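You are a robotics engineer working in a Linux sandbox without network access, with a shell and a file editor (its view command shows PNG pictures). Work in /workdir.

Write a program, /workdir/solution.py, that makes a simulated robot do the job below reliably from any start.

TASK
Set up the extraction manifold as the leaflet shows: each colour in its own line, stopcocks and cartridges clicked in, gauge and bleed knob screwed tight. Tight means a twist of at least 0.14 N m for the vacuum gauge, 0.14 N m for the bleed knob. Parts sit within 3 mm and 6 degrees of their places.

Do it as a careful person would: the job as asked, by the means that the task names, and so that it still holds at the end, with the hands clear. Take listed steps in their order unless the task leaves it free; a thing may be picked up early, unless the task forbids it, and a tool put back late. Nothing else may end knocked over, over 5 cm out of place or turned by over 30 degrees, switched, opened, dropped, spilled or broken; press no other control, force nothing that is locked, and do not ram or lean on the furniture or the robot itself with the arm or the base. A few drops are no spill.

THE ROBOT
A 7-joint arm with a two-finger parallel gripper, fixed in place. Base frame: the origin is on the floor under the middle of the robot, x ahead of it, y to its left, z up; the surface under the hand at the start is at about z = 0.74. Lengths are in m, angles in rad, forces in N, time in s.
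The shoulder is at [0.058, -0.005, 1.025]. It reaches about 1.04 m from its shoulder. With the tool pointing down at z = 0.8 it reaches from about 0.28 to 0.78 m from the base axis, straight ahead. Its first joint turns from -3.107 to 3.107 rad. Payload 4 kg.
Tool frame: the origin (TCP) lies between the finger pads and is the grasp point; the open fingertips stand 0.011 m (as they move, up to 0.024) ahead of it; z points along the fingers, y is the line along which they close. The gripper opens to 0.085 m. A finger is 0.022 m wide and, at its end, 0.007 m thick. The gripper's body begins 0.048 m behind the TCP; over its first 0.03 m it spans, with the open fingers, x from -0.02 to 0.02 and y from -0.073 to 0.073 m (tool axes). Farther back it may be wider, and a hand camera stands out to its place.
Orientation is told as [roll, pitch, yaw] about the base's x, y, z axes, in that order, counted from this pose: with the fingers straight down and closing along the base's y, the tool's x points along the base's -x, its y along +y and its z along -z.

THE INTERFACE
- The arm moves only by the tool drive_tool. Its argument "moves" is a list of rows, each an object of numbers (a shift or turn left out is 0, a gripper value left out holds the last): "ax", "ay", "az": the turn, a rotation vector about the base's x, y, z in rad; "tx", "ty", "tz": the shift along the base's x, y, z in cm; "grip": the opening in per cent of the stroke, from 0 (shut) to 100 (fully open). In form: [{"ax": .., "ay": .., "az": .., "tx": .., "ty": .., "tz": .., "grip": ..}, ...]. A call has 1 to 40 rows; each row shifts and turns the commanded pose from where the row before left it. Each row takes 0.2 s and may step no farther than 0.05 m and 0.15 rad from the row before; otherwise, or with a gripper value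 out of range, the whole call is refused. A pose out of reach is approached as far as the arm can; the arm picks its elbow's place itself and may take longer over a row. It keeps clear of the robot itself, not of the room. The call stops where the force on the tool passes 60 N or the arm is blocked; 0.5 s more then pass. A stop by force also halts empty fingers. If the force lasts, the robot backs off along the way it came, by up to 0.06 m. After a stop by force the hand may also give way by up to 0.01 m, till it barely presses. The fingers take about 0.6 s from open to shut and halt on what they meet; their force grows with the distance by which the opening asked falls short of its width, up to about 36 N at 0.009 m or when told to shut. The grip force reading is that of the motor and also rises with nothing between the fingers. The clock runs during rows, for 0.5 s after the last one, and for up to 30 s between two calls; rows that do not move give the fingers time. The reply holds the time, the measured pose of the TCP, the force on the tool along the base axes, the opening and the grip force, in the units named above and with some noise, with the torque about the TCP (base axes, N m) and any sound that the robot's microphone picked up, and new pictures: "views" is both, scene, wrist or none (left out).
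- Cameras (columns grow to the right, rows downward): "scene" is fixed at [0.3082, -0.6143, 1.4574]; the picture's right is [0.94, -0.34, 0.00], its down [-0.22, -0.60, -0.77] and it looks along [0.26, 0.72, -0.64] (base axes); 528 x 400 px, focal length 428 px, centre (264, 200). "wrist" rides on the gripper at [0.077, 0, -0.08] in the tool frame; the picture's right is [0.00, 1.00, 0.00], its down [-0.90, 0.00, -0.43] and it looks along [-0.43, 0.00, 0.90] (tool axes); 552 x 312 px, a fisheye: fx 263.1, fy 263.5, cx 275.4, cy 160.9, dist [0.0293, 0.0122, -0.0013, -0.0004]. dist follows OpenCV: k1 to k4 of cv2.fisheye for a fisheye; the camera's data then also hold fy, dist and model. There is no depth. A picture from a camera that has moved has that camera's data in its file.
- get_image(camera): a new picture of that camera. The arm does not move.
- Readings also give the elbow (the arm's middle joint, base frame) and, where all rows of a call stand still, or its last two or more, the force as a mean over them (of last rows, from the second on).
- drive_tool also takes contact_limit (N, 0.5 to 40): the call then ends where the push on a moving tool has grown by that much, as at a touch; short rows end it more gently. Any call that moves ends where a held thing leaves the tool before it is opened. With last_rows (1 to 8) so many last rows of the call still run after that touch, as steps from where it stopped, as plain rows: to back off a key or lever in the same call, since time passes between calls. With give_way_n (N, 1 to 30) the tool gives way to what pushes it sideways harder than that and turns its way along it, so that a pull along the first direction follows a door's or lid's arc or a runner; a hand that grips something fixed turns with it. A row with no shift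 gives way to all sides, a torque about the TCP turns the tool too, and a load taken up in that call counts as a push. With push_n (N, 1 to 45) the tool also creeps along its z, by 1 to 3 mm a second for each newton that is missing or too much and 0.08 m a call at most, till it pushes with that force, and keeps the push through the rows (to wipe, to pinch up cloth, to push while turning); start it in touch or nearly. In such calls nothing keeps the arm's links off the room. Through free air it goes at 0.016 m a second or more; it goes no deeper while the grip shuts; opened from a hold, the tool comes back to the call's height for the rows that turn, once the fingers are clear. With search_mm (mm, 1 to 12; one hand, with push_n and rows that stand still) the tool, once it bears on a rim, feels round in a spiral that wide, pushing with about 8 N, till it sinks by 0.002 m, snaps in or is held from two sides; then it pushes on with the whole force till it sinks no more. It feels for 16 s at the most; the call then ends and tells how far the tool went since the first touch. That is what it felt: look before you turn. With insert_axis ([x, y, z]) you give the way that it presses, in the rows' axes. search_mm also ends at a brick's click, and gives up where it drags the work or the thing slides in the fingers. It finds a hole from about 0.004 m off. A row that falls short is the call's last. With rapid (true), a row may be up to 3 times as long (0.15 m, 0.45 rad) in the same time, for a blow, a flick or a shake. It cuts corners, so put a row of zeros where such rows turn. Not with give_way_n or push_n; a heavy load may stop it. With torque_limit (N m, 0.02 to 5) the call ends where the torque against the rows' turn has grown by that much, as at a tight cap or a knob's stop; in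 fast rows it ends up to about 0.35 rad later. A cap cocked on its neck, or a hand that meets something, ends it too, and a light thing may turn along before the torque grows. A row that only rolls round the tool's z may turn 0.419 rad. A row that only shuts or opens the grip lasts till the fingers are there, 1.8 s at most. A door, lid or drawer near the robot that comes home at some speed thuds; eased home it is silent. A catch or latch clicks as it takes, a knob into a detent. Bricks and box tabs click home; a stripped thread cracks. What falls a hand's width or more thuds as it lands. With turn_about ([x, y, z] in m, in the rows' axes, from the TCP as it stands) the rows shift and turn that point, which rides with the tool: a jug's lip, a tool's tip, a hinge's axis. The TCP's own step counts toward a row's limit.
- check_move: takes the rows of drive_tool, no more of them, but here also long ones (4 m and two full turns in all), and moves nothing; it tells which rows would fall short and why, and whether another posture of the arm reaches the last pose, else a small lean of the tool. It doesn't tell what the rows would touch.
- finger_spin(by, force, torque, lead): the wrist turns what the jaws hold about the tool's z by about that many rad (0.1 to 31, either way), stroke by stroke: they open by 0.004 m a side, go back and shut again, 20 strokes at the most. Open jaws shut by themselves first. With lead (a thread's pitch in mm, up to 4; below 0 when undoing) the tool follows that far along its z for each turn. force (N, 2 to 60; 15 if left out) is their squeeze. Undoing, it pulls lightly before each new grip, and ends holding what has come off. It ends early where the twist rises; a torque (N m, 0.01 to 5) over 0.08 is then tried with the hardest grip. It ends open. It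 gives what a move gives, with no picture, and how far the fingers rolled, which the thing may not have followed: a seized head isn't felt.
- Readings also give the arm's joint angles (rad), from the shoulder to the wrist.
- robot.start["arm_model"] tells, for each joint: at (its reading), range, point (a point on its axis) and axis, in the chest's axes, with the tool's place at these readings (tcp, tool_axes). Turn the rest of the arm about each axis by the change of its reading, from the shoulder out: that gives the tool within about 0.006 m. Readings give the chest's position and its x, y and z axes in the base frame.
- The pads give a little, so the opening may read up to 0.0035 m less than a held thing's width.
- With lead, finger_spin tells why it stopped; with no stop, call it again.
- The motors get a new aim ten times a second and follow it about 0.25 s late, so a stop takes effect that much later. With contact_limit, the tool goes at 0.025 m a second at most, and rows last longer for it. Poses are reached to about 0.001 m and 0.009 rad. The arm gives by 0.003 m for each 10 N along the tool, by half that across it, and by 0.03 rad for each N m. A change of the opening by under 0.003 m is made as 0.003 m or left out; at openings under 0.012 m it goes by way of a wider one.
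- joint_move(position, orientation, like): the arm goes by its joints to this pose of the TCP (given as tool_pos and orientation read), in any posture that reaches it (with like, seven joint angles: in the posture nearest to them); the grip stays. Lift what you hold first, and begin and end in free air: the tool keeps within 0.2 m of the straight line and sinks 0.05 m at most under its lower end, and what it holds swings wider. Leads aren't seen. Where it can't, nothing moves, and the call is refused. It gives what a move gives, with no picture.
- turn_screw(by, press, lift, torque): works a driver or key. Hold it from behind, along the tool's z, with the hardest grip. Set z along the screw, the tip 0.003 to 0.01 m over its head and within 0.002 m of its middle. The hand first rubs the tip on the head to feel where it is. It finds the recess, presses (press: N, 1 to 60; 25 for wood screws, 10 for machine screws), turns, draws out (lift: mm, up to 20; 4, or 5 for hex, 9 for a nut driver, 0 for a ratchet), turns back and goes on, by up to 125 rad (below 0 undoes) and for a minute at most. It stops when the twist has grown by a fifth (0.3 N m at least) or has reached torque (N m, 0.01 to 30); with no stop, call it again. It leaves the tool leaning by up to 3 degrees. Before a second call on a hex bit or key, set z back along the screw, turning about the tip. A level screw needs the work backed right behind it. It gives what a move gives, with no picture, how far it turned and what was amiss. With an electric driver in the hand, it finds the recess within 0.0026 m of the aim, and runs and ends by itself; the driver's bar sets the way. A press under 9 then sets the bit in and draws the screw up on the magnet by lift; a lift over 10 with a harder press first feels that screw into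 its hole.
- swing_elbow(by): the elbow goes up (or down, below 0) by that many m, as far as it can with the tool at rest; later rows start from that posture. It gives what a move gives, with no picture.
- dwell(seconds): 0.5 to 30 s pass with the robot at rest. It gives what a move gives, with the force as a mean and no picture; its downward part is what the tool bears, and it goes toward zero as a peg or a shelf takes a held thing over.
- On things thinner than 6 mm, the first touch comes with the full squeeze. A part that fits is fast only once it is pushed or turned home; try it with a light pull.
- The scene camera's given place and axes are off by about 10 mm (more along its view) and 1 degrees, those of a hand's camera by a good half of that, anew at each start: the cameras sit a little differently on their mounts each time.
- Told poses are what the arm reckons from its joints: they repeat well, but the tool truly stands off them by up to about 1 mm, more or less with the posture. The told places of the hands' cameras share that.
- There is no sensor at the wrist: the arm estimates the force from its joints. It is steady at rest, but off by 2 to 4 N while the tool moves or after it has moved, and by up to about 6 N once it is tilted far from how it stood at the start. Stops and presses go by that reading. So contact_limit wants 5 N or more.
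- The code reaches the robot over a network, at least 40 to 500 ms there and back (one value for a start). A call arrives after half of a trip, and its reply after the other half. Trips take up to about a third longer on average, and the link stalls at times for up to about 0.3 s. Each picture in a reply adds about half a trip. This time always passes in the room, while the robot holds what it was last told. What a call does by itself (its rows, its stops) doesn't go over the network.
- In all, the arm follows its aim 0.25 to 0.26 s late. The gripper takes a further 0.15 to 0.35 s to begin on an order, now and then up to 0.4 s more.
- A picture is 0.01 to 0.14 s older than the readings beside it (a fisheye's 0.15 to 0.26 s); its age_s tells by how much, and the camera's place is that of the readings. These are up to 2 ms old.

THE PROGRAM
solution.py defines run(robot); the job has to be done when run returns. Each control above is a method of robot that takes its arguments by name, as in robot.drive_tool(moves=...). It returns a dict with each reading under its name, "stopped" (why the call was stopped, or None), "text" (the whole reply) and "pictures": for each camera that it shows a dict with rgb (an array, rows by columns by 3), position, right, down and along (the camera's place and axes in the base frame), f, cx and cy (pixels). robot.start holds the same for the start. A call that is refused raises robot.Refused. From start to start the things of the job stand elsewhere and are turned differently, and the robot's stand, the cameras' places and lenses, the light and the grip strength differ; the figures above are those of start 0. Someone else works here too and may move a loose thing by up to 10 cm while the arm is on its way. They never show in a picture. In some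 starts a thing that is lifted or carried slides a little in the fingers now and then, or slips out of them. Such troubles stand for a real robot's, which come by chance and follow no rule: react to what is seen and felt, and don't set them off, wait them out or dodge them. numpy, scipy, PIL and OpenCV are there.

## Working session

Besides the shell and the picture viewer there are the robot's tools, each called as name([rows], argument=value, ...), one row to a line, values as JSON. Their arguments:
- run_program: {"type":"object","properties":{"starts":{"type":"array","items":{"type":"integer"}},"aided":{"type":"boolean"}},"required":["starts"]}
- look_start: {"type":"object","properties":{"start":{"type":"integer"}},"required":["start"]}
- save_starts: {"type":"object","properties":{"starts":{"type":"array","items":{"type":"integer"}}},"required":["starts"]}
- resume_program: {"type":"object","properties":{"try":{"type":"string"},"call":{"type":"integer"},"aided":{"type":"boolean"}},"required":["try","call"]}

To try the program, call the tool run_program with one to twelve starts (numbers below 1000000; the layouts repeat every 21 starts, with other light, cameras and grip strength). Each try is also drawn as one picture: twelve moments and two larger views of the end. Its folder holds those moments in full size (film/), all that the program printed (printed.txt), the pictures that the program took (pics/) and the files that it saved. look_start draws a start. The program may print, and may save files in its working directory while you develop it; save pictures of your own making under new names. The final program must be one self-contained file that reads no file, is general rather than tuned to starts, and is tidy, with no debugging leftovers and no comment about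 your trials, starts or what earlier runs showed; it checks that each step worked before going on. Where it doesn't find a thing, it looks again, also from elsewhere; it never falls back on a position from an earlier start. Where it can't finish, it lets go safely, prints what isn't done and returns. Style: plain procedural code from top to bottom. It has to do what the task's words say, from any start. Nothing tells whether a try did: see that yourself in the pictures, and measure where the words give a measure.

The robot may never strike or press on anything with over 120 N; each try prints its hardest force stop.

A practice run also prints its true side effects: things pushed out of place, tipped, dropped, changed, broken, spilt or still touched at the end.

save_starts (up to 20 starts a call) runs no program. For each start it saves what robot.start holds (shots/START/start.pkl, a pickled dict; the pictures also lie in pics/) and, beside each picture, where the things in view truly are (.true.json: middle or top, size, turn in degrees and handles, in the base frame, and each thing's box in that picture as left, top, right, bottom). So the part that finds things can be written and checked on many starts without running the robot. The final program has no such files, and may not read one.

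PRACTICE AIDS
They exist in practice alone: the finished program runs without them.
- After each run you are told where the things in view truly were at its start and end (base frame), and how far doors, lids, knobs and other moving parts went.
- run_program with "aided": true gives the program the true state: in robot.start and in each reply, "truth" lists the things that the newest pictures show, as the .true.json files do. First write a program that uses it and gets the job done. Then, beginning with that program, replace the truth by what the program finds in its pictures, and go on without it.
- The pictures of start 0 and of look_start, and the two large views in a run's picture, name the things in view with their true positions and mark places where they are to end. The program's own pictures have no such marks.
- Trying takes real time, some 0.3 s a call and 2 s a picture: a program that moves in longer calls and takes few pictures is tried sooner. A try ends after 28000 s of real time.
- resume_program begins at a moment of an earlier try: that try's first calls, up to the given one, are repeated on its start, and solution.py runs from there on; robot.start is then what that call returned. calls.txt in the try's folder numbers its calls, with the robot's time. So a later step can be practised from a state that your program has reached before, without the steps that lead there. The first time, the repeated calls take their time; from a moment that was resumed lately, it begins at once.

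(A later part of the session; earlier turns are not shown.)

View /workdir/v/m.png

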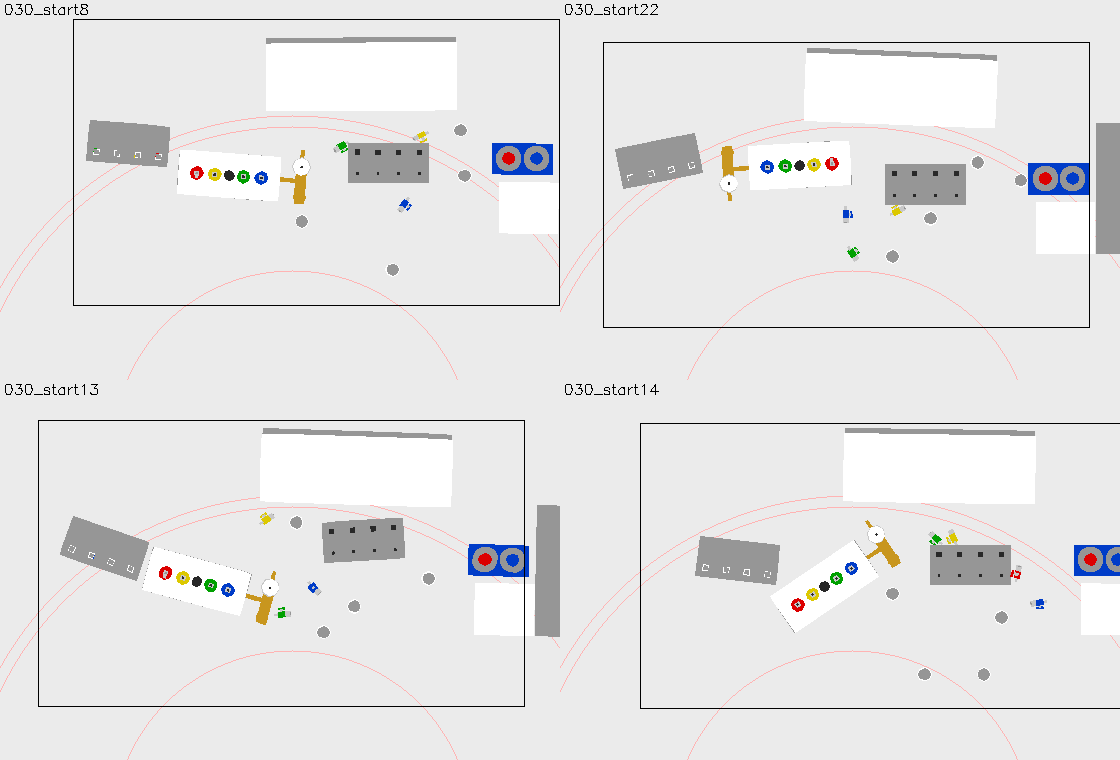

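```bash
cd /workdir && wc -l src/*.py && cat src/a_shapes.py
```

```text
  307 src/a_shapes.py
  148 src/b_vision.py
  230 src/c_search.py
  237 src/d_motion.py
  169 src/e_things.py
  605 src/f_job.py
   60 src/z_debug.py
 1756 total
"""Sets up the extraction manifold as its leaflet shows.

Every thing is described by a few cylinders and boxes. The same description serves to find
it in the hand camera's pictures (by fitting its edges) and to keep the hand clear of it.
Poses are 4 x 4 matrices; a part's origin is the middle of its foot, its z points up.
"""
import collections
import functools
import heapq
import itertools

import cv2
import numpy as np
from numpy.linalg import inv as inverse
from scipy.spatial.transform import Rotation

TABLE = 0.74
UP = np.array([0.0, 0.0, 1.0])

# What a surface looks like. Where two meet, the earlier one tells what edge to look for.
RED, YELLOW, GREEN, BLUE, BRASS, TINTED, DARK, BRIGHT, PALE, PLAIN, GLASS = range(11)
COLOURS = ("red", "yellow", "green", "blue")
HUES = ((0, 24), (46, 24), (130, 55), (220, 40), (42, 30))  # middle and half width, degrees
LINES = (-0.072, -0.032, 0.032, 0.072)              # along the chamber, in the colours' order
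STUDS = {"bleed knob": (0.1603, -0.036), "gauge": (0.1603, 0.032)}
SLOTS = (-0.069, -0.023, 0.023, 0.069)              # along the rack and the holder
ROWS = {"tube": 0.024, "cartridge": -0.024}         # across the rack
HEIGHT = {"tube": 0.080, "cartridge": 0.070, "stopcock": 0.035, "cup": 0.048, "gauge": 0.028, "bleed knob": 0.025}

# How wide a part is where it is held, how far over its foot the fingertips stand, what it goes into,
# how far over that thing's foot it comes to rest by its own weight, and how deep it has entered by then.
Part = collections.namedtuple("Part", "width level host height depth")
PARTS = {"carrier": Part(0.018, 0.066, "chamber", 0.011, 0.097),
         "tube": Part(0.0158, 0.064, "carrier", 0.006, 0.037),
         "lid": Part(0.022, 0.023, "chamber", 0.101, 0.007),
         "bleed knob": Part(0.0266, 0.012, "chamber", 0.0897, 0.001),
         "gauge": Part(0.0392, 0.013, "chamber", 0.085, 0.0055),
         "stopcock": Part(0.0117, 0.0265, "lid", 0.022, 0.005),
         "cartridge": Part(0.0158, 0.051, "lid", 0.048, 0.008),
         "cup": Part(0.0281, 0.028, "lid", 0.104, 0.014)}


class Stuck(Exception):
    """A step that can't be done."""


# ---------------------------------------------------------------- poses

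def pose(x=0.0, y=0.0, z=0.0, yaw=0.0, pitch=0.0):
    """A shift, then a turn about z, then a turn about the new y."""
    c, s, cp, sp = np.cos(yaw), np.sin(yaw), np.cos(pitch), np.sin(pitch)
    return np.array([[c * cp, -s, c * sp, x], [s * cp, c, s * sp, y], [-sp, 0, cp, z], [0, 0, 0, 1.0]])


def screw(step):
    """The pose of a shift (step[:3]) and a rotation vector (step[3:])."""
    T = pose(*step[:3])
    T[:3, :3] = cv2.Rodrigues(np.array(step[3:], float))[0]
    return T


def unscrew(T):
    return np.r_[T[:3, 3], Rotation.from_matrix(T[:3, :3]).as_rotvec()]


def apply(T, points):
    return np.asarray(points) @ T[:3, :3].T + T[:3, 3]


def raised(T, height):
    return pose(z=height) @ T


def yaw_of(T):
    """The turn about the vertical, told by the y axis, which leaning leaves level."""
    return np.arctan2(-T[0, 1], T[1, 1])


def wrap(angle):
    return (angle + np.pi) % (2 * np.pi) - np.pi


def apart(A, B):
    return np.linalg.norm(A[:3, 3] - B[:3, 3])


# ---------------------------------------------------------------- shapes

def cylinder(radius, z0, z1, look, x=0.0, y=0.0, frame=np.eye(4)):
    return frame @ pose(x, y, (z0 + z1) / 2), np.array([radius, radius, (z1 - z0) / 2]), True, look


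def disc(radius, z, look, x=0.0, y=0.0):
    return cylinder(radius, z - 0.0001, z + 0.0001, look, x, y)


def box(x0, x1, y0, y1, z0, z1, look, frame=np.eye(4)):
    low, high = np.array([x0, y0, z0]), np.array([x1, y1, z1])
    return frame @ pose(*(low + high) / 2), abs(high - low) / 2, False, look


def solids(pieces):
    """Pieces as arrays: their frames, half sizes, whether they are round, and looks."""
    return tuple(np.array(column) for column in zip(*pieces))


def placed(shape, T):
    return (T @ shape[0],) + shape[1:]


def joined(shapes):
    return tuple(np.concatenate(column) for column in zip(*shapes))


def picked(shape, which):
    return tuple(column[which] for column in shape)


@functools.lru_cache(None)
def shape_of(kind, colour=None):
    lines = list(enumerate(LINES))
    along_x, along_y = pose(pitch=np.pi / 2), pose(yaw=np.pi / 2, pitch=np.pi / 2)
    if kind == "chamber":
        pieces = [box(-.108, .108, s * .0365, s * .0445, 0, .108, GLASS) for s in (-1, 1)]
        pieces += [box(s * .100, s * .108, -.0445, .0445, 0, .108, GLASS) for s in (-1, 1)]
        pieces += [disc(.007, .0005, DARK, s * .0952, t * .0321) for s in (-1, 1) for t in (-1, 1)]
        pieces += [box(x - .014, x + .014, -.0447, -.0446, .0158, .0273, c) for c, x in lines]
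        pieces += [box(-.09, .09, -.0445, -.044, .013, .030, PLAIN)]
        pieces += [cylinder(.004, .0805, .0905, BRASS, *xy) for xy in STUDS.values()]
        pieces += [box(.150, .171, -.0495, .045, .0626, .0805, BRASS),
                   cylinder(.005, .108, .150, BRASS, frame=pose(z=.0715) @ along_x),
                   cylinder(.004, .045, .069, BRASS, frame=pose(.1603, 0, .0715) @ along_y),
                   cylinder(.005, 0, .0626, BRASS, .1603, 0)]
    elif kind == "carrier":
        pieces = [box(-.0985, .0985, -.0345, .0345, 0, .006, PLAIN), box(-.0985, .0985, -.018, .018, .006, .0422, PLAIN),
                  cylinder(.006, .0422, .068, PLAIN), cylinder(.009, .068, .086, PLAIN)]
        pieces += [disc(.0157, .0424, c, x) for c, x in lines] + [disc(.0103, .0425, PLAIN, x) for x in LINES]
    elif kind == "lid":
        pieces = [box(-.098, .098, -.0345, .0345, 0, .007, PLAIN), box(-.112, .112, -.048, .048, .007, .0181, PLAIN),
                  box(-.1115, .1115, -.0478, .0478, .0181, .0183, BRIGHT),
                  cylinder(.007, .0184, .025, DARK), cylinder(.011, .025, .040, DARK)]
        for c, x in lines:
            pieces += [disc(.0143, .0184, c, x), cylinder(.0062, .0185, .027, PALE, x), disc(.0022, .027, DARK, x)]
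    elif kind == "tube":
        pieces = [cylinder(.0075, 0, .0525, PLAIN), cylinder(.008, .0525, .0783, colour), cylinder(.0082, .0783, .080, BRIGHT),
                  disc(.0066, .080, PLAIN)]
    elif kind == "cartridge":
        pieces = [cylinder(.002, 0, .008, PALE), cylinder(.0068, .008, .0325, PALE), cylinder(.0082, .0325, .062, colour),
                  cylinder(.0081, .062, .0697, PALE), cylinder(.0081, .0697, .070, BRIGHT), disc(.0058, .070, PLAIN)]
    elif kind == "stopcock":
        pieces = [cylinder(.002, 0, .008, PALE), cylinder(.0068, .008, .0248, colour), cylinder(.006, .0248, .035, PALE),
                  cylinder(.003, -.0115, 0, PALE, frame=pose(z=.0165) @ along_y),
                  box(-.002, .002, -.014, -.0115, .0095, .0235, colour), disc(.0022, .035, PLAIN)]
    elif kind == "cup":
        pieces = [cylinder(.0042, 0, .015, PALE), cylinder(.009, .015, .019, PALE), cylinder(.014, .019, .0474, PALE),
                  disc(.015, .0475, BRIGHT), disc(.0126, .0476, PLAIN)]
    elif kind == "gauge":
        pieces = [cylinder(.010, 0, .0125, PLAIN), cylinder(.0195, .0123, .025, DARK), cylinder(.0199, .025, .0279, PALE),
                  disc(.0182, .028, BRIGHT), disc(.0019, .0283, DARK)]
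    elif kind == "bleed knob":
        pieces = [cylinder(.010, 0, .0135, BRASS), cylinder(.0135, .0135, .0253, BRASS)]
    elif kind == "holder":
        pieces = [box(-.089, .089, -.044, .044, 0, .0179, PLAIN)]
        pieces += [disc(r, .018, DARK, x, y) for x in SLOTS for y, r in ((-.024, .003), (.024, .0066))]
    elif kind == "rack":
        pieces = [box(-.089, .089, -.044, .044, 0, .034, PLAIN)]
    elif kind == "full rack":
        pieces = [box(-.089, .089, -.044, .044, 0, .034, PLAIN)]
        for x in SLOTS:
            pieces += [cylinder(.008, .0565, .0825, TINTED, x, ROWS["tube"]), disc(.0078, .0826, PLAIN, x, ROWS["tube"]),
                       cylinder(.008, .036, .0665, TINTED, x, ROWS["cartridge"]),
                       cylinder(.0079, .0665, .074, BRIGHT, x, ROWS["cartridge"])]
    elif kind == "leaflet":
        sheet = pose(z=.003, pitch=0.52)
        pieces = [box(0, .001, -.2115, .2115, 0, .297, BRIGHT, sheet), box(.002, .16, -.21, .21, 0, .002, PLAIN)]
        pieces += [cylinder(.0085, -.0002, 0, c, frame=sheet @ pose(0, -.081 - .586 * x, .0425) @ along_x) for c, x in lines]
    else:   # the neighbour's apparatus: two bottles in a tray, beside white cases
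        pieces = [box(-.035, .032, -.097, .036, 0, .019, BLUE), box(-.166, -.054, -.11, .02, 0, .0495, PLAIN),
                  box(-.166, -.054, -.11, .02, .0495, .05, BRIGHT), box(-.166, .122, -.4, -.115, 0, .055, PLAIN)]
        for colour, y in ((RED, 0), (BLUE, -.0615)):
            pieces += [cylinder(.028, .019, .122, PLAIN, 0, y), cylinder(.0135, .124, .141, colour, 0, y)]
    return solids(pieces)


def surface(frame, half, is_round, spacing):
    """Points all over a piece."""
    ticks = [np.linspace(-h, h, int(np.ceil(2 * h / spacing)) + 1) for h in half]
    points = np.stack(np.meshgrid(*ticks), -1).reshape(-1, 3)
    points = points[(abs(points) > half - 1e-9).any(1)]
    if is_round:
        points[:, :2] *= (abs(points[:, :2]).max(1) / (np.hypot(*points[:, :2].T) + 1e-12))[:, None]
    return apply(frame, points)


def distances(shape, points, most=0.04):
    """How far each point lies outside the shape, up to most."""
    frames, halves, rounds, _ = shape
    centres, extents = frames[:, :3, 3], np.einsum("pij,pj->pi", abs(frames[:, :3, :3]), halves) + most
    near = np.flatnonzero(((centres + extents > points.min(0)) & (centres - extents < points.max(0))).all(1))
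    point, piece = np.nonzero((abs(points[:, None] - centres[near]) < extents[near]).all(2))
    piece = near[piece]
    local = np.einsum("ni,nij->nj", points[point] - centres[piece], frames[piece, :3, :3])
    out, radial = abs(local) - halves[piece], np.hypot(local[:, 0], local[:, 1]) - halves[piece, 0]
    out[rounds[piece], 0], out[rounds[piece], 1] = radial[rounds[piece]], -1
    least = np.full(len(points), most)
    np.minimum.at(least, point, np.linalg.norm(np.maximum(out, 0), axis=1) + np.minimum(out.max(1), 0))
    return least


def cast(shape, eye, targets):
    """The piece that each ray from the eye meets first (-1: none), and where (1: at the target)."""
    frames, halves, rounds, _ = shape
    start = np.einsum("pi,pij->pj", eye - frames[:, :3, 3], frames[:, :3, :3])
    way = ((targets - eye) @ frames[:, :3, :3]) + 1e-12
    start, halves = start[:, None], halves[:, None]
    one, other = (-halves - start) / way, (halves - start) / way
    enter, leave = np.minimum(one, other).max(2), np.maximum(one, other).min(2)
    a, b = (way[..., :2] ** 2).sum(2), (way * start)[..., :2].sum(2)
    square = b * b - a * ((start[..., :2] ** 2).sum(2) - halves[..., 0] ** 2)
    root = np.sqrt(np.maximum(square, 0))
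    enter[rounds] = np.maximum(enter, (-b - root) / a)[rounds]
    leave[rounds] = np.where(square > 0, np.minimum(leave, (root - b) / a), -1)[rounds]
    enter[(enter > leave) | (enter < 0)] = np.inf
    depth = enter.min(0)
    return np.where(np.isfinite(depth), enter.argmin(0), -1), depth


def outlines(shape, eye):
    """Points along the pieces' edges as the eye sees them, with tangents and their piece.

    Glass has none, nor has a print that is seen edge on.
    """
    found = []
    for i, (frame, half, is_round, look) in enumerate(zip(*shape)):
        local_eye = apply(inverse(frame), eye)
        if look == GLASS or half.min() < 0.0003 and abs(local_eye[half.argmin()]) < 0.25 * np.linalg.norm(local_eye):
            continue
        spacing = 0.012 * np.linalg.norm(local_eye)
        levels = (half[2],) if half[2] < 0.0005 else (half[2], -half[2])
        strokes = []
        if is_round:
            count = int(np.clip(6.3 * half[0] / spacing, 8, 32))
            turn = np.arange(count) * 2 * np.pi / count
            c, s, zero = np.cos(turn), np.sin(turn), np.zeros(count)
            for z in levels:
                found.append((apply(frame, np.c_[half[0] * c, half[0] * s, zero + z]),
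                              np.c_[-s, c, zero] @ frame[:3, :3].T, np.full(count, i)))
            spread = np.arccos(half[0] / max(half[0], np.hypot(*local_eye[:2])))
            for side in np.arctan2(local_eye[1], local_eye[0]) + np.array([-spread, spread]):
                strokes.append(((half[0] * np.cos(side), half[0] * np.sin(side), 0), 2))
        else:
            for s in (-1, 1):
                strokes += [((0, s * half[1], z), 0) for z in levels] + [((s * half[0], 0, z), 1) for z in levels]
                strokes += [((s * half[0], t * half[1], 0), 2) for t in (-1, 1)]
        for middle, axis in strokes:
            count = int(min(2 * half[axis] / spacing, 14))
            if count:
                steps = ((np.arange(count) + 0.5) / count * 2 - 1)[:, None] * half[axis] * np.eye(3)[axis]
                found.append((apply(frame, middle + steps), np.tile(frame[:3, axis], (count, 1)), np.full(count, i)))
    return joined(found)


def edges(shape, eye):
    """The edges that show: points, a step across each, and the look that the step leaves."""
    points, tangents, owner = outlines(shape, eye)
    across = np.cross(tangents, points - eye)
    across *= 0.0003 / (np.linalg.norm(across, axis=1)[:, None] + 1e-12)
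    opaque = np.flatnonzero(shape[3] != GLASS)
    piece, depth = cast(picked(shape, opaque), eye, np.r_[points - across, points + across])
    piece, depth = np.where(piece < 0, -1, opaque[piece]).reshape(2, -1), depth.reshape(2, -1)
    looks = np.where(piece < 0, PLAIN, shape[3][piece])
    own = piece == owner
    shows = (own[0] != own[1]) & (np.where(own[0], depth[1], depth[0]) > 0.985) & (looks[0] != looks[1])
    across[looks[1] < looks[0]] *= -1
    return points[shows], across[shows], looks.min(0)[shows]


# ---------------------------------------------------------------- the hand

OPEN = 0.0853
CAMERA = np.array([0.077, 0.0, -0.08])
SIGHT = np.array([-0.432, 0.0, 0.902])


def fingertip(gap):
    """How far the fingertips stand ahead of the TCP."""
    return np.sqrt(0.0575 ** 2 - (0.037 - (OPEN - gap) / 2) ** 2) - 0.033


def fingers(gap):
    """The fingers in the tool's frame."""
    tip, pieces = fingertip(gap), []
    for width, thickness, front, back in ((.011, .008, 0, .018), (.011, .013, .018, .041),
                                          (.0175, .033, .041, .060), (.020, .052, .060, .080)):
        outer = min(gap / 2 + thickness, 0.075)
        pieces += [box(-width, width, side * gap / 2, side * outer, tip - back, tip - front, PLAIN) for side in (-1, 1)]
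    return solids(pieces)


@functools.lru_cache(None)
def hand(gap):
    """Fingers, palm, camera and wrist in the tool's frame, as points with a margin each (x, y, z, margin)."""
    pieces = [(piece, 0.007 if i < 4 else 0.011) for i, piece in enumerate(zip(*fingers(gap)))]
    pieces += [(box(-.02, .02, -.071, .071, -.1, -.05, PLAIN), 0.014), (box(.03, .10, -.04, .04, -.14, -.065, PLAIN), 0.016),
               (cylinder(.045, -.36, -.09, PLAIN), 0.024)]
    return np.concatenate([np.insert(surface(*piece[:3], spacing), 3, max(spacing - 0.009, 0) / 2, axis=1)
                           for piece, spacing in pieces])
```

```bash
cd /workdir && cat src/d_motion.py
```

```text
# ---------------------------------------------------------------- the arm

DOWN = np.diag([-1.0, 1, -1, 1])
SHOULDER = np.array([0.06, 0, 1.0248])
UPPER_ARM, FOREARM, WRIST_TO_TCP = 0.4207, 0.3144, 0.3095
LIMITS = np.array([3.05, 2.2, 3.05, 2.53, 3.05, 2.04, 3.05])

# The robot, its last readings, and what is known of the things. Filled by run().
state = {}


def posture(T):
    """Joint angles that put the tool at T with the elbow up."""
    wrist = T[:3, 3] - WRIST_TO_TCP * T[:3, 2] - SHOULDER
    bend = np.arccos(np.clip((wrist @ wrist - UPPER_ARM ** 2 - FOREARM ** 2) / (2 * UPPER_ARM * FOREARM), -1, 1))
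    turn = np.arctan2(wrist[1], wrist[0])
    lean = np.arctan2(np.hypot(*wrist[:2]), wrist[2]) - np.arctan2(FOREARM * np.sin(bend), UPPER_ARM + FOREARM * np.cos(bend))
    M = inverse(pose(yaw=turn, pitch=lean + bend)) @ T @ pose(yaw=np.pi)
    twist, nod, roll = -np.arctan2(M[1, 2], M[0, 2]), np.arccos(np.clip(M[2, 2], -1, 1)), -np.arctan2(M[2, 1], -M[2, 0])
    both = (np.array([turn, lean, 0, bend, twist, nod, roll]),
            np.array([turn, lean, 0, bend, wrap(twist + np.pi), -nod, wrap(roll + np.pi)]))
    return max(both, key=lambda joints: min(leeway(joints), 0.3) - 0.05 * abs(joints[4]))


def leeway(joints):
    """How far the joints are from their limits and the elbow from straight."""
    return min((LIMITS - abs(joints)).min(), joints[3] - 0.2)


def tool_at(joints):
    elbow = pose(*SHOULDER, *joints[:2]) @ pose(z=UPPER_ARM, yaw=-joints[2], pitch=joints[3])
    wrist = elbow @ pose(z=FOREARM, yaw=-joints[4], pitch=joints[5])
    return wrist @ pose(z=WRIST_TO_TCP, yaw=np.pi - joints[6])


def within_reach(T):
    """T, drawn in toward the robot as far as the arm needs."""
    wrist = T[:3, 3] - WRIST_TO_TCP * T[:3, 2] - SHOULDER
    allowed = np.sqrt(max(0.729 ** 2 - wrist[2] ** 2, 0))
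    return pose(*wrist[:2] * min(allowed / np.hypot(*wrist[:2]) - 1, 0)) @ T


def note(reply):
    """Takes over a reply's readings."""
    tool = pose(*reply["tool_pos"])
    tool[:3, :3] = Rotation.from_euler("xyz", reply["orientation"]).as_matrix()
    state.update(tool=tool @ DOWN, gap=reply["finger_gap"], joints=np.array(reply["joint angles"]))
    if state["held"]:
        if "left the tool" in (reply["stopped"] or "") or state["gap"] < PARTS[state["held"][0]].width - 0.003:
            state["fallen"].add(state["held"])
            state["held"] = None
            raise Stuck("it slipped out of the fingers")
        state["things"][state["held"]] = state["tool"] @ state["hold"]
    return reply


def call(control, **arguments):
    return note(getattr(state["robot"], control)(**arguments))


def move(*goals, step=0.04, gap=None, **options):
    """Drives the tool in straight lines through the goals."""
    rows, here = [], state["tool"]
    for goal in goals:
        change = np.r_[goal[:3, 3] - here[:3, 3], unscrew(goal @ inverse(here))[3:]]
        count = int(max(1, np.ceil(np.linalg.norm(change[:3]) / step), np.ceil(np.linalg.norm(change[3:]) / 0.14)))
        change = change * [100, 100, 100, 1, 1, 1] / count
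        rows += [dict(zip(("tx", "ty", "tz", "ax", "ay", "az"), change.tolist())) for _ in range(count)]
        here = goal
    if gap is not None:
        rows[0]["grip"] = min(100 * gap / OPEN, 100)
    for first in range(0, len(rows), 40):
        reply = call("drive_tool", moves=rows[first:first + 40], **options)
        if reply["stopped"]:
            break
    return reply


def jaws(gap):
    return call("drive_tool", moves=[{"grip": float(np.clip(100 * gap / OPEN, 0, 100))}])


def photograph():
    """A picture from the hand camera, with the arm at rest."""
    raw = call("drive_tool", moves=[{}], views="wrist")["pictures"]["wrist"]
    picture = develop(raw, state["tool"], state["gap"])
    picture["pose"] = picture["told"] @ state["mount"]
    trace_picture(picture)  #DBG
    return picture


# ---------------------------------------------------------------- keeping clear

def called(name):
    return name[0] if len(name) == 1 else f"{name[0]} of the {COLOURS[name[1]]} line"


def others(*names):
    """The shapes of all known things but these, where they are."""
    return [placed(shape_of(*name), T) for name, T in state["things"].items() if name not in names]


def obstacles(*names):
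    shape = joined(others(*names) + [solids(state["room"])])
    return picked(shape, shape[1].min(1) > 0.0003)


def outside_of(name):
    """Points all over a thing, in its own frame, without margins."""
    shape = shape_of(*name)
    return np.insert(np.concatenate([surface(*piece[:3], 0.012) for piece in zip(*shape)]), 3, 0, axis=1)


def laden_hand():
    """The hand as it is, with what it holds."""
    body = hand(round(state["gap"], 3))
    if state["held"]:
        body = np.r_[body, np.insert(apply(state["hold"], outside_of(state["held"])[:, :3]), 3, 0, axis=1)]
    return body


def clearance(body, T, shape):
    return (distances(shape, apply(T, body[:, :3])) - body[:, 3]).min()


def ease(T, rise=0.03):
    """How well the arm can work at T and a little above: about 0.5 at best, minus infinity if not at all."""
    joints = posture(T)
    room = min(leeway(joints), leeway(posture(raised(T, rise))))
    if room < 0.05 or T[2, 2] > -0.55:
        return -np.inf
    return 0.5 * min(room / 0.45, 1) - 0.6 * np.arccos(min(-T[2, 2], 1)) - 0.02 * abs(joints[6]) - max(0.3 - abs(joints[5]), 0)


def crowding(T, gap, shape):
    """How tight it is for the hand to come down to T: from 0 to 1, infinity if it would touch."""
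    least = 0.015
    for height in (0, 0.012, 0.03, 0.06):
        least = min(least, clearance(hand(round(gap, 3)), raised(T, height), shape))
        if least < 0.001:
            return np.inf
    return 1 - np.sqrt(least / 0.015)


def best_of(options, loss):
    """Of the options (merit, item), the one whose merit is highest after its item's loss."""
    best = (-np.inf, None)
    for merit, item in sorted(options, key=lambda option: -option[0]):
        if merit > best[0]:
            best = max(best, (merit - loss(item), item), key=lambda option: option[0])
    return best


def ascent(T, level):
    """Poses from T up to a level, drawing in where the arm can't reach."""
    rise = level - T[2, 3]
    return [within_reach(raised(T, height)) for height in np.linspace(0, rise, int(np.ceil(rise / 0.035)) + 1)[1:]] \
        if rise > 0.002 else []


def travel(goal):
    """Takes the hand, with what it holds, up, across and down to the goal.

    A long way leads over whatever low thing may have been put there unseen.
    """
    body, shape, start = laden_hand(), obstacles(state["held"]), state["tool"]
    wanted = min(clearance(body, start, shape), clearance(body, goal, shape), 0.02) - 0.002
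    if abs(posture(goal) - posture(start)).max() < 0.35 and abs(posture(goal) - state["joints"]).max() < 0.7 and all(
            clearance(body, start @ screw(share * unscrew(inverse(start) @ goal)), shape) > wanted
            for share in np.linspace(0, 1, 8)):
        return arrived(move(goal), goal)
    routes, unseen = [], TABLE + min(0.03 + apart(start, goal) / 2, 0.1)
    cluttered = joined([shape, solids([box(0.2, 1.2, -1, 1, 0.6, unseen, PLAIN)])])
    for level in np.arange(min(start[2, 3], goal[2, 3]), 1.2, 0.025):
        up, down = ascent(start, level), ascent(goal, level)
        first, last = ([start] + up)[-1], ([goal] + down)[-1]
        begin = state["joints"] + (posture(first) - posture(start)) * [1, 1, 0, 1, 0, 0, 0]
        begin[5] -= np.cos(begin[4]) * (begin - state["joints"])[[1, 3]].sum()
        error = first[:3, 3] - tool_at(begin)[:3, 3]
        across = [pose(*(1 - share) * error) @ tool_at(begin + share * (posture(last) - begin))
                  for share in np.linspace(0, 1, 21)]
        margin = min([clearance(body, T, cluttered) - 0.022 for T in across]
                     + [clearance(body, T, shape) - min(wanted, 0.002) for T in up + down])
        routes.append((min(margin, 0), -level, up, across, down))
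        if margin >= 0:
            break
    _, _, up, across, down = max(routes, key=lambda route: route[:2])
    trace_route(routes)  #DBG
    if up:
        arrived(move(*up), up[-1])
    swing(across)
    if down:
        arrived(move(*down[-2::-1], goal), goal)


def swing(path):
    """Goes to the path's end by the joints or, where that is refused, along the path."""
    goal = path[-1]
    orientation = Rotation.from_matrix((goal @ DOWN)[:3, :3]).as_euler("xyz")
    try:
        reply = call("joint_move", position=goal[:3, 3].tolist(), orientation=orientation.tolist(), like=posture(goal).tolist())
    except state["robot"].Refused:
        trace("   REFUSED", state["tool"][:3, 3], state["joints"], goal[:3, 3], posture(goal))  #DBG
        reply = move(*path[1:])
    arrived(reply, goal)


def arrived(reply, goal, within=0.01):
    if apart(state["tool"], goal) > within:
        raise Stuck(f"the arm stopped short ({reply['stopped']})")


def view_pose(point, distance, yaw, lean):
    """The tool's pose from which the camera looks at the point."""
    return pose(*point, yaw, lean) @ DOWN @ pose(*-(CAMERA + distance * SIGHT))


def overhead(x, y):
    """A picture straight down from high over the table."""
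    travel(within_reach(view_pose((x, y, TABLE), 0.4, np.pi, 0.447)))
    return photograph()


def look_at(point, distance, yaw=np.pi, lean=0.0):
    """A picture of the point from about that distance and lean, the yaw counted from the point's bearing."""
    body, shape, options = laden_hand(), obstacles(state["held"]), []
    for more, turn, tip in itertools.product((0, 0.03, 0.07, 0.12), (0, -0.3, 0.3, -0.8, 0.8), (0, 0.3, 0.6)):
        T = within_reach(view_pose(point, distance + more, np.arctan2(point[1], point[0]) + yaw + turn, lean + tip))
        off = np.linalg.norm(np.cross(point - apply(T, CAMERA), T[:3, :3] @ SIGHT))
        options.append((min(ease(T, 0), -1) - 10 * (more + off) - abs(turn) - tip, T))
    _, T = best_of(options, lambda T: 0 if clearance(body, T, shape) > 0.025 else np.inf)
    if T is None:
        return overhead(*point[:2])
    travel(T)
    return photograph()
```

```bash
cd /workdir && sed -n 1,330p src/f_job.py
```

```text
# ---------------------------------------------------------------- taking hold

TURNS = np.arange(24) * np.pi / 12
FLATS = (np.arange(8) + 0.5) * np.pi / 4    # of a stopcock's hub
BODY, HANDLE = [0, 1, 2], [3, 4]            # a stopcock's pieces
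Grip = collections.namedtuple("Grip", "tool width final drawback")


def tilt_of(T):
    return np.arccos(np.clip(T[2, 2], -1, 1))


def to_be_righted(kind, T):
    """Whether a part has to be turned toward upright on the table before it can be set in."""
    return kind in STUDS or T[2, 2] < -0.5


def grips(kind, T):
    """The ways to hold a part that is at T. From the final ones it can be set upright."""
    part = PARTS[kind]
    if stands(T):
        return [Grip(pose(*apply(T, [0, 0, part.level + 0.009 * lean * (kind == "lid")]), yaw, lean)
                     @ DOWN @ pose(z=-fingertip(part.width)), part.width, True, 0)
                for lean in (0, 0.15, 0.3, 0.45, 0.6) for yaw in TURNS]

    def skimming(level, width, turn, lean, final, drawback):
        """The pads' lowest corners lie under this level of the part and clear the table."""
        x, y, z = apply(T, [0, 0, level])
        corner = pose(x, y, max(z - 0.011, TABLE + 0.0012), heading_of(T) + turn, lean)
        return Grip(corner @ DOWN @ pose(np.copysign(0.011, lean), 0, -fingertip(width)), width, final, drawback)

    hub, middle = 0.0335 if kind == "stopcock" else max(part.level + 0.003, 0.0195), HEIGHT[kind] / 2
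    if to_be_righted(kind, T):
        lean = min(max(tilt_of(T) / 2, tilt_of(T) - 0.6), 0.96)
        ways = [skimming(hub, part.width, turn, lean, True, 0) for turn in (TURNS if T[2, 2] < -0.5 else [0])]
        return ways + [skimming(hub + 0.011, part.width, 0, 0, False, 1.5), skimming(hub - 0.011, part.width, np.pi, 0, False, 1.5)]
    ways = [skimming(hub, part.width, 0, 0.785, True, 0), skimming(hub - 0.0024, part.width, 0, 0.96, True, 0.1),
            skimming(hub + 0.013, part.width, 0, 0, False, 0), skimming(hub - 0.009, part.width, np.pi, 0, False, 0)]
    for side, lean in itertools.product((1, -1), (0, 0.4, -0.4, 0.785, -0.785)):
        offset = side * np.copysign(0.011, lean) * (1 - abs(lean) / 0.785)
        ways.append(skimming(middle + offset, max(part.width, 0.0205), (1 - side) * np.pi / 2, lean, False, 0.4))
        if kind == "stopcock":
            way = skimming(middle, HEIGHT[kind], side * np.pi / 2, lean, False, 0.6)
            ways.append(way._replace(tool=pose(*apply(pose(yaw=heading_of(T) + np.pi / 2), [offset, 0, 0])) @ way.tool))
    return ways


def seat_of(name):
    part = PARTS[name[0]]
    x, y = STUDS.get(name[0], (LINES[name[1]] if len(name) > 1 else 0, 0))
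    return state["things"][part.host,] @ pose(x, y, part.height)


def placing(name, hold):
    """The merit and the tool's pose of the best way to set a part in from this hold."""
    part, shape = PARTS[name[0]], obstacles(name)
    if name[0] in STUDS and hold[2, 2] > -0.998:
        return -np.inf, None
    goals = [seat_of(name) @ pose(yaw=turn) @ inverse(hold) for turn in (TURNS if name[0] in HEIGHT else [0])]
    return best_of([(ease(T, part.depth + 0.03), T) for T in goals], lambda T: crowding(T, part.width + 0.01, shape))


def choose_grip(name):
    """The number of the best grip and whether the part has to be put aside after it; None if there is no room."""
    T, shape, onward = state["things"][name], obstacles(name), {}
    ways = grips(name[0], T)

    def loss(option):
        number, aside = option
        tight, hold = crowding(ways[number].tool, ways[number].width + 0.011, shape), inverse(ways[number].tool) @ T
        if aside or tight == np.inf:
            return tight
        key = round(hold[0, 2], 1) if name[0] in HEIGHT else number
        if key not in onward:
            onward[key] = placing(name, hold)[0]
        return tight + 0.5 - onward[key]

    merits = [ease(way.tool, 0.06) - way.drawback for way in ways]
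    options = [(merit, (number, False)) for number, merit in enumerate(merits) if ways[number].final]
    options += [(merit - 3, (number, True)) for number, merit in enumerate(merits)]
    merit, option = best_of(options, loss)
    return option


def way_out():
    """The nearest pose of the tool, level with the present one, from which the held part can go straight up."""
    body, shape, start = laden_hand(), obstacles(state["held"]), state["tool"]
    least = min(clearance(body, raised(start, 0.005), shape) - 0.002, 0.003)
    for distance, turn in itertools.product(np.arange(0, 0.11, 0.02), TURNS[::2]):
        across = [pose(d * np.cos(turn), d * np.sin(turn)) @ start for d in np.linspace(0, distance, 5)]
        path = [raised(T, 0.005) for T in across] + [raised(across[-1], height) for height in np.arange(0.015, 0.1, 0.01)]
        if ease(across[-1]) > -np.inf and all(clearance(body, T, shape) > least for T in path):
            return across[-1]
    return start


def take(name):
    """Picks a part up. Gives whether it has to be put aside and taken again."""
    kind, things = name[0], state["things"]
    if kind in STUDS and name in state["on"]:
        raise Stuck("it is caught on its thread")
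    for _ in range(4):
        locate(name)
        planned, choice = things[name], choose_grip(name)
        if choice is None:
            raise Stuck("there is no room to take hold of it")
        number, aside = choice
        trace("grip", name, choice)  #DBG
        way = grips(kind, planned)[number]
        jaws(max(way.width + 0.011, 0.045))
        travel(raised(way.tool, 0.06))
        if share_of(recheck(name, photograph(), middle_of(kind, planned))) > 0.2 and apart(planned, things[name]) < 0.005:
            break
    else:
        raise Stuck("it looks different from each side")
    way = grips(kind, things[name])[number]
    move(raised(way.tool, 0.04), gap=way.width + 0.011)
    move(raised(way.tool, 0.025))
    arrived(move(way.tool, step=0.005, contact_limit=8), way.tool, 0.003)
    jaws(way.width - 0.005 if kind == "cup" or aside else 0)
    if PARTS[kind].width < state["gap"] < way.width - 0.004:
        jaws(PARTS[kind].width - 0.005)
    trace_grasp(name, way)  #DBG
    if not PARTS[kind].width - 0.003 < state["gap"] < way.width + 0.003:
        raise Stuck("the fingers missed it")
    hold = inverse(state["tool"]) @ things[name]
    if way.final:
        hold = screw([0, 0, 0, *np.cross(hold[:3, 2], hold[:3, 2] * [1, 0, 1])]) @ hold
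        hold[1, 3] = 0
    state["on"].pop(name, None)
    state.update(held=name, hold=hold, grasped=hold)
    free = way_out()
    righting = min(tilt_of(things[name]), np.pi / 2) if way.final and to_be_righted(kind, things[name]) else 0
    state.update(origin=free @ hold, rest=free @ pose(pitch=-righting) @ hold)
    if apart(free, state["tool"]) > 0.01:
        trace("   WAY OUT", free[:3, 3] - state["tool"][:3, 3])  #DBG
        move(raised(state["tool"], 0.005), raised(free, 0.005), step=0.005, contact_limit=8)
    move(*ascent(state["tool"], state["tool"][2, 3] + 0.05), step=0.02)
    return aside


def let_go():
    """Opens the fingers and draws them up."""
    state["held"] = None
    jaws(state["gap"] + 0.01)
    move(*ascent(state["tool"], state["tool"][2, 3] + 0.04), step=0.02)


def put_down(T):
    """Lowers the held part till it rests, about at T, and lets go."""
    goal = T @ inverse(state["hold"])
    travel(raised(goal, 0.05))
    move(raised(goal, -0.001), step=0.005, contact_limit=6)
    let_go()


def unload():
    """Frees the hand after a mishap: a part that isn't in its seat goes back where it was taken from."""
    try:
        if state["held"] and state["held"] not in state["on"]:
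            put_down(state["origin"])
    except Stuck as trouble:
        print(f"While putting a part back: {trouble}.")
    let_go()


def spare_place(name, kept_free):
    """A place on the table for the held part, clear of the shapes to be kept free, where it is easy to take again."""
    shape, body, back = joined([obstacles(name)] + kept_free), outside_of(name), inverse(state["hold"])
    rest = state["rest"]
    rest = inverse(pose(*middle_of(name[0], rest)[:2], apply(rest, body[:, :3])[:, 2].min() - TABLE, heading_of(rest))) @ rest
    standing, options = picked(shape, shape[0][:, 2, 3] > TABLE), []
    turns = TURNS[::2] if stands(rest) else (np.pi, np.pi + 0.7, np.pi - 0.7)
    for x, y in itertools.product(*(np.arange(a + 0.04, b - 0.04, 0.03) for a, b in state["area"].T)):
        for turn in turns if 0.35 < np.hypot(x, y) < 0.75 else ():
            T = pose(x, y, 0, np.arctan2(y, x) + turn) @ rest
            room = min(clearance(body[::3], T, standing), (apply(T, body[:, :3])[:, :2] - state["area"][0]).min() + 0.02)
            if room > 0.015:
                onward = 0 if stands(T) else ease(grips(name[0], T)[0].tool, 0.06)
                options.append((ease(T @ back) + onward + 30 * room - apart(T, state["origin"]), T))
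    _, T = best_of(options, lambda T: crowding(T @ back, state["gap"] + 0.01, shape)
                   + (0 if stands(T) else crowding(grips(name[0], T)[0].tool, 0.045, shape)))
    if T is None:
        raise Stuck("there is no room to put it aside")
    return T


def movable_parts():
    """The parts that stand in nothing and that there is room to take."""
    return [name for name in state["things"] if name[0] in PARTS and name not in state["on"] and choose_grip(name)]


def nearest(names, points):
    """Of these things, the one that is nearest to the points, and its distance."""
    return min(((name, distances(placed(shape_of(*name), state["things"][name]), points, 0.2).min()) for name in names),
               key=lambda entry: entry[1], default=(None, np.inf))


def make_room(name):
    """Puts aside the nearest loose part that hems a part in."""
    point = middle_of(name[0], state["things"][name])
    other, distance = nearest(movable_parts(), point[None])
    if distance < 0.1:
        trace("make room", other)  #DBG
        take(other)
        put_down(spare_place(other, [solids([cylinder(0.1, TABLE, TABLE + 0.1, PLAIN, *point[:2])])]))


# ---------------------------------------------------------------- setting in

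def regard_hold(picture):
    """Corrects how the held part sits in the fingers, in which it may have slid or tipped.

    One picture hardly tells its distance, so it is taken to have moved up or down only.
    """
    name, tool = state["held"], state["tool"]
    frame, best = pose(*apply(tool, [0, 0, 0.015]), yaw_of(tool)), (SEEN, None)
    slender = name[0] in HEIGHT and name[0] != "stopcock"
    tip = 0.003 if slender and stands(state["origin"]) else 0.03
    spreads = (0.0001, 0, 0.003, 0, 0, 0) if name[0] in STUDS else (0.0003, 0.0006, 0.003, tip, tip, 0 if slender else 0.15)
    for drop in (0, 0.006, -0.006, 0.012):
        T, met = fit(shape_of(*name), raised(tool @ state["grasped"], -drop), [picture], spreads, frame, others(name))
        best = max(best, (share_of(met) - 12 * abs(drop), T), key=lambda entry: entry[0])
    trace_fit("hold", name, best[1], best[0], [picture], tool @ state["grasped"])  #DBG
    if best[1] is not None:
        state["things"][name], state["hold"] = best[1], inverse(tool) @ best[1]
    elif name[0] not in HEIGHT:
        raise Stuck("it has turned in the fingers")


def lined_up(name):
    """The tool's pose that brings the held part to its seat; a round part keeps its turn."""
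    seat = seat_of(name)
    if name[0] in HEIGHT:
        seat = seat @ pose(yaw=yaw_of(inverse(seat) @ state["things"][name]))
    return seat @ inverse(state["hold"])


def hover(name):
    """Brings the held part over its seat. Gives whether the thing that takes it seems to be there."""
    _, goal = placing(name, state["hold"])
    if goal is None:
        raise Stuck("there is no room to set it in")
    travel(raised(goal, PARTS[name[0]].depth + 0.03))
    picture = photograph()
    met = recheck((PARTS[name[0]].host,), picture, seat_of(name)[:3, 3])
    regard_hold(picture)
    return len(met) <= 50 or share_of(met) > SEEN


def set_in(name):
    """Lowers the held part into its seat, looking at both on the way.

    Where it meets the rim, it is tried a little nearer or farther, which the pictures tell least well.
    """
    part = PARTS[name[0]]
    if not hover(name):
        locate((part.host,))
        hover(name)
    nudges = [(along, 0) for along in (0, 1, -1, 2, -2, 3, -3)] + list(itertools.product((0.5, -0.5, 1.5, -1.5), (0.8, -0.8)))
    for along, across in nudges:
        move(raised(lined_up(name), part.depth + 0.01), step=0.01)
        picture = photograph()
        recheck((part.host,), picture, seat_of(name)[:3, 3])
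        regard_hold(picture)
        goal = pose(*apply(pose(yaw=yaw_of(state["tool"])), [0.0013 * along, 0.0013 * across, 0])) @ lined_up(name)
        move(raised(goal, part.depth + 0.005), step=0.003)
        if part.depth > 0.02:
            move(raised(goal, 0.008), step=0.005, contact_limit=6)
        reply = move(raised(goal, -0.009), step=0.002, contact_limit=6)
        left = state["tool"][2, 3] - goal[2, 3]
        trace_seat(name, left, reply)  #DBG
        allowed = max(part.depth / 2, 0.003) + 0.005 * (name[0] in STUDS)
        if reply["stopped"] and (click_cartridge(name) if name[0] == "cartridge" else left < allowed):
            state["on"][name] = (part.host,)
            return
        move(raised(goal, part.depth + 0.02), step=0.01)
    raise Stuck("it doesn't go in")


def clicks():
    """Pushes the held part down firmly. Gives whether it clicked."""
    reply = move(raised(state["tool"], -0.03), step=0.0015, contact_limit=31)
    trace_reply("push", reply)  #DBG
    return "snap" in reply["text"]


def click_cartridge(name):
    """Pushes the held cartridge home. Gives whether it is in, rather than on the stopcock's rim.

    If it goes in but slides in the fingers before it clicks, the shut fingers press on its top.
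    """
    seat = seat_of(name)
    if not clicks():
        regard_hold(photograph())
        if state["things"][name][2, 3] > seat[2, 3] + 0.0035:
            return False
        let_go()
        jaws(0)
        top = pose(*apply(seat, [0, 0, HEIGHT["cartridge"] + 0.014])) @ pose(*-state["tool"][:3, 3]) @ state["tool"]
        move(top @ pose(z=-fingertip(0)))
        if not clicks():
            print(f"The {called(name)} is pressed in, but no click was heard.")
    state["held"], state["things"][name] = None, seat
    return True


def handle_contrast(picture, name, turns):
    """For each turn of a stopcock in its port: how much its lever's place stands out from what lies behind."""
    shape, home, eye = shape_of(*name), seat_of(name), picture["pose"][:3, 3]
    error = as_shown(("lid",), picture, home[:3, 3])[0] @ inverse(state["things"]["lid",])
    point, ticks = middle_of("stopcock", error @ home), np.arange(-0.021, 0.021, 0.00035)
    grid = point + np.stack(np.meshgrid(ticks, ticks), -1) @ np.linalg.svd([point - eye])[2][1:]
    layers, pixels, grid = picture["layers"], project(picture, grid).astype(np.float32), grid.reshape(-1, 3)
    ink = cv2.remap(3 * layers[TINTED] - layers[DARK], pixels, None, cv2.INTER_LINEAR).ravel()
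    scene = placed(joined([placed(picked(shape, BODY), home)] + others(name)), error)
    behind, depth = cast(in_front(scene, eye, grid), eye, grid)
    for piece in np.unique(behind):
        ink[behind == piece] -= np.median(ink[behind == piece]) + 0.2
    sights = (cast(placed(picked(shape, HANDLE), error @ home @ pose(yaw=turn)), eye, grid) for turn in turns)
    return np.array([ink[(piece == 1) & (reach < depth)].sum() for piece, reach in sights])


def handle_turn(name):
    """How far the handle of a stopcock in its port is turned from the front.

    It shows best from behind it on either side, against the white lid; so the looks are repeated
    if it is found far from where it was expected.
```

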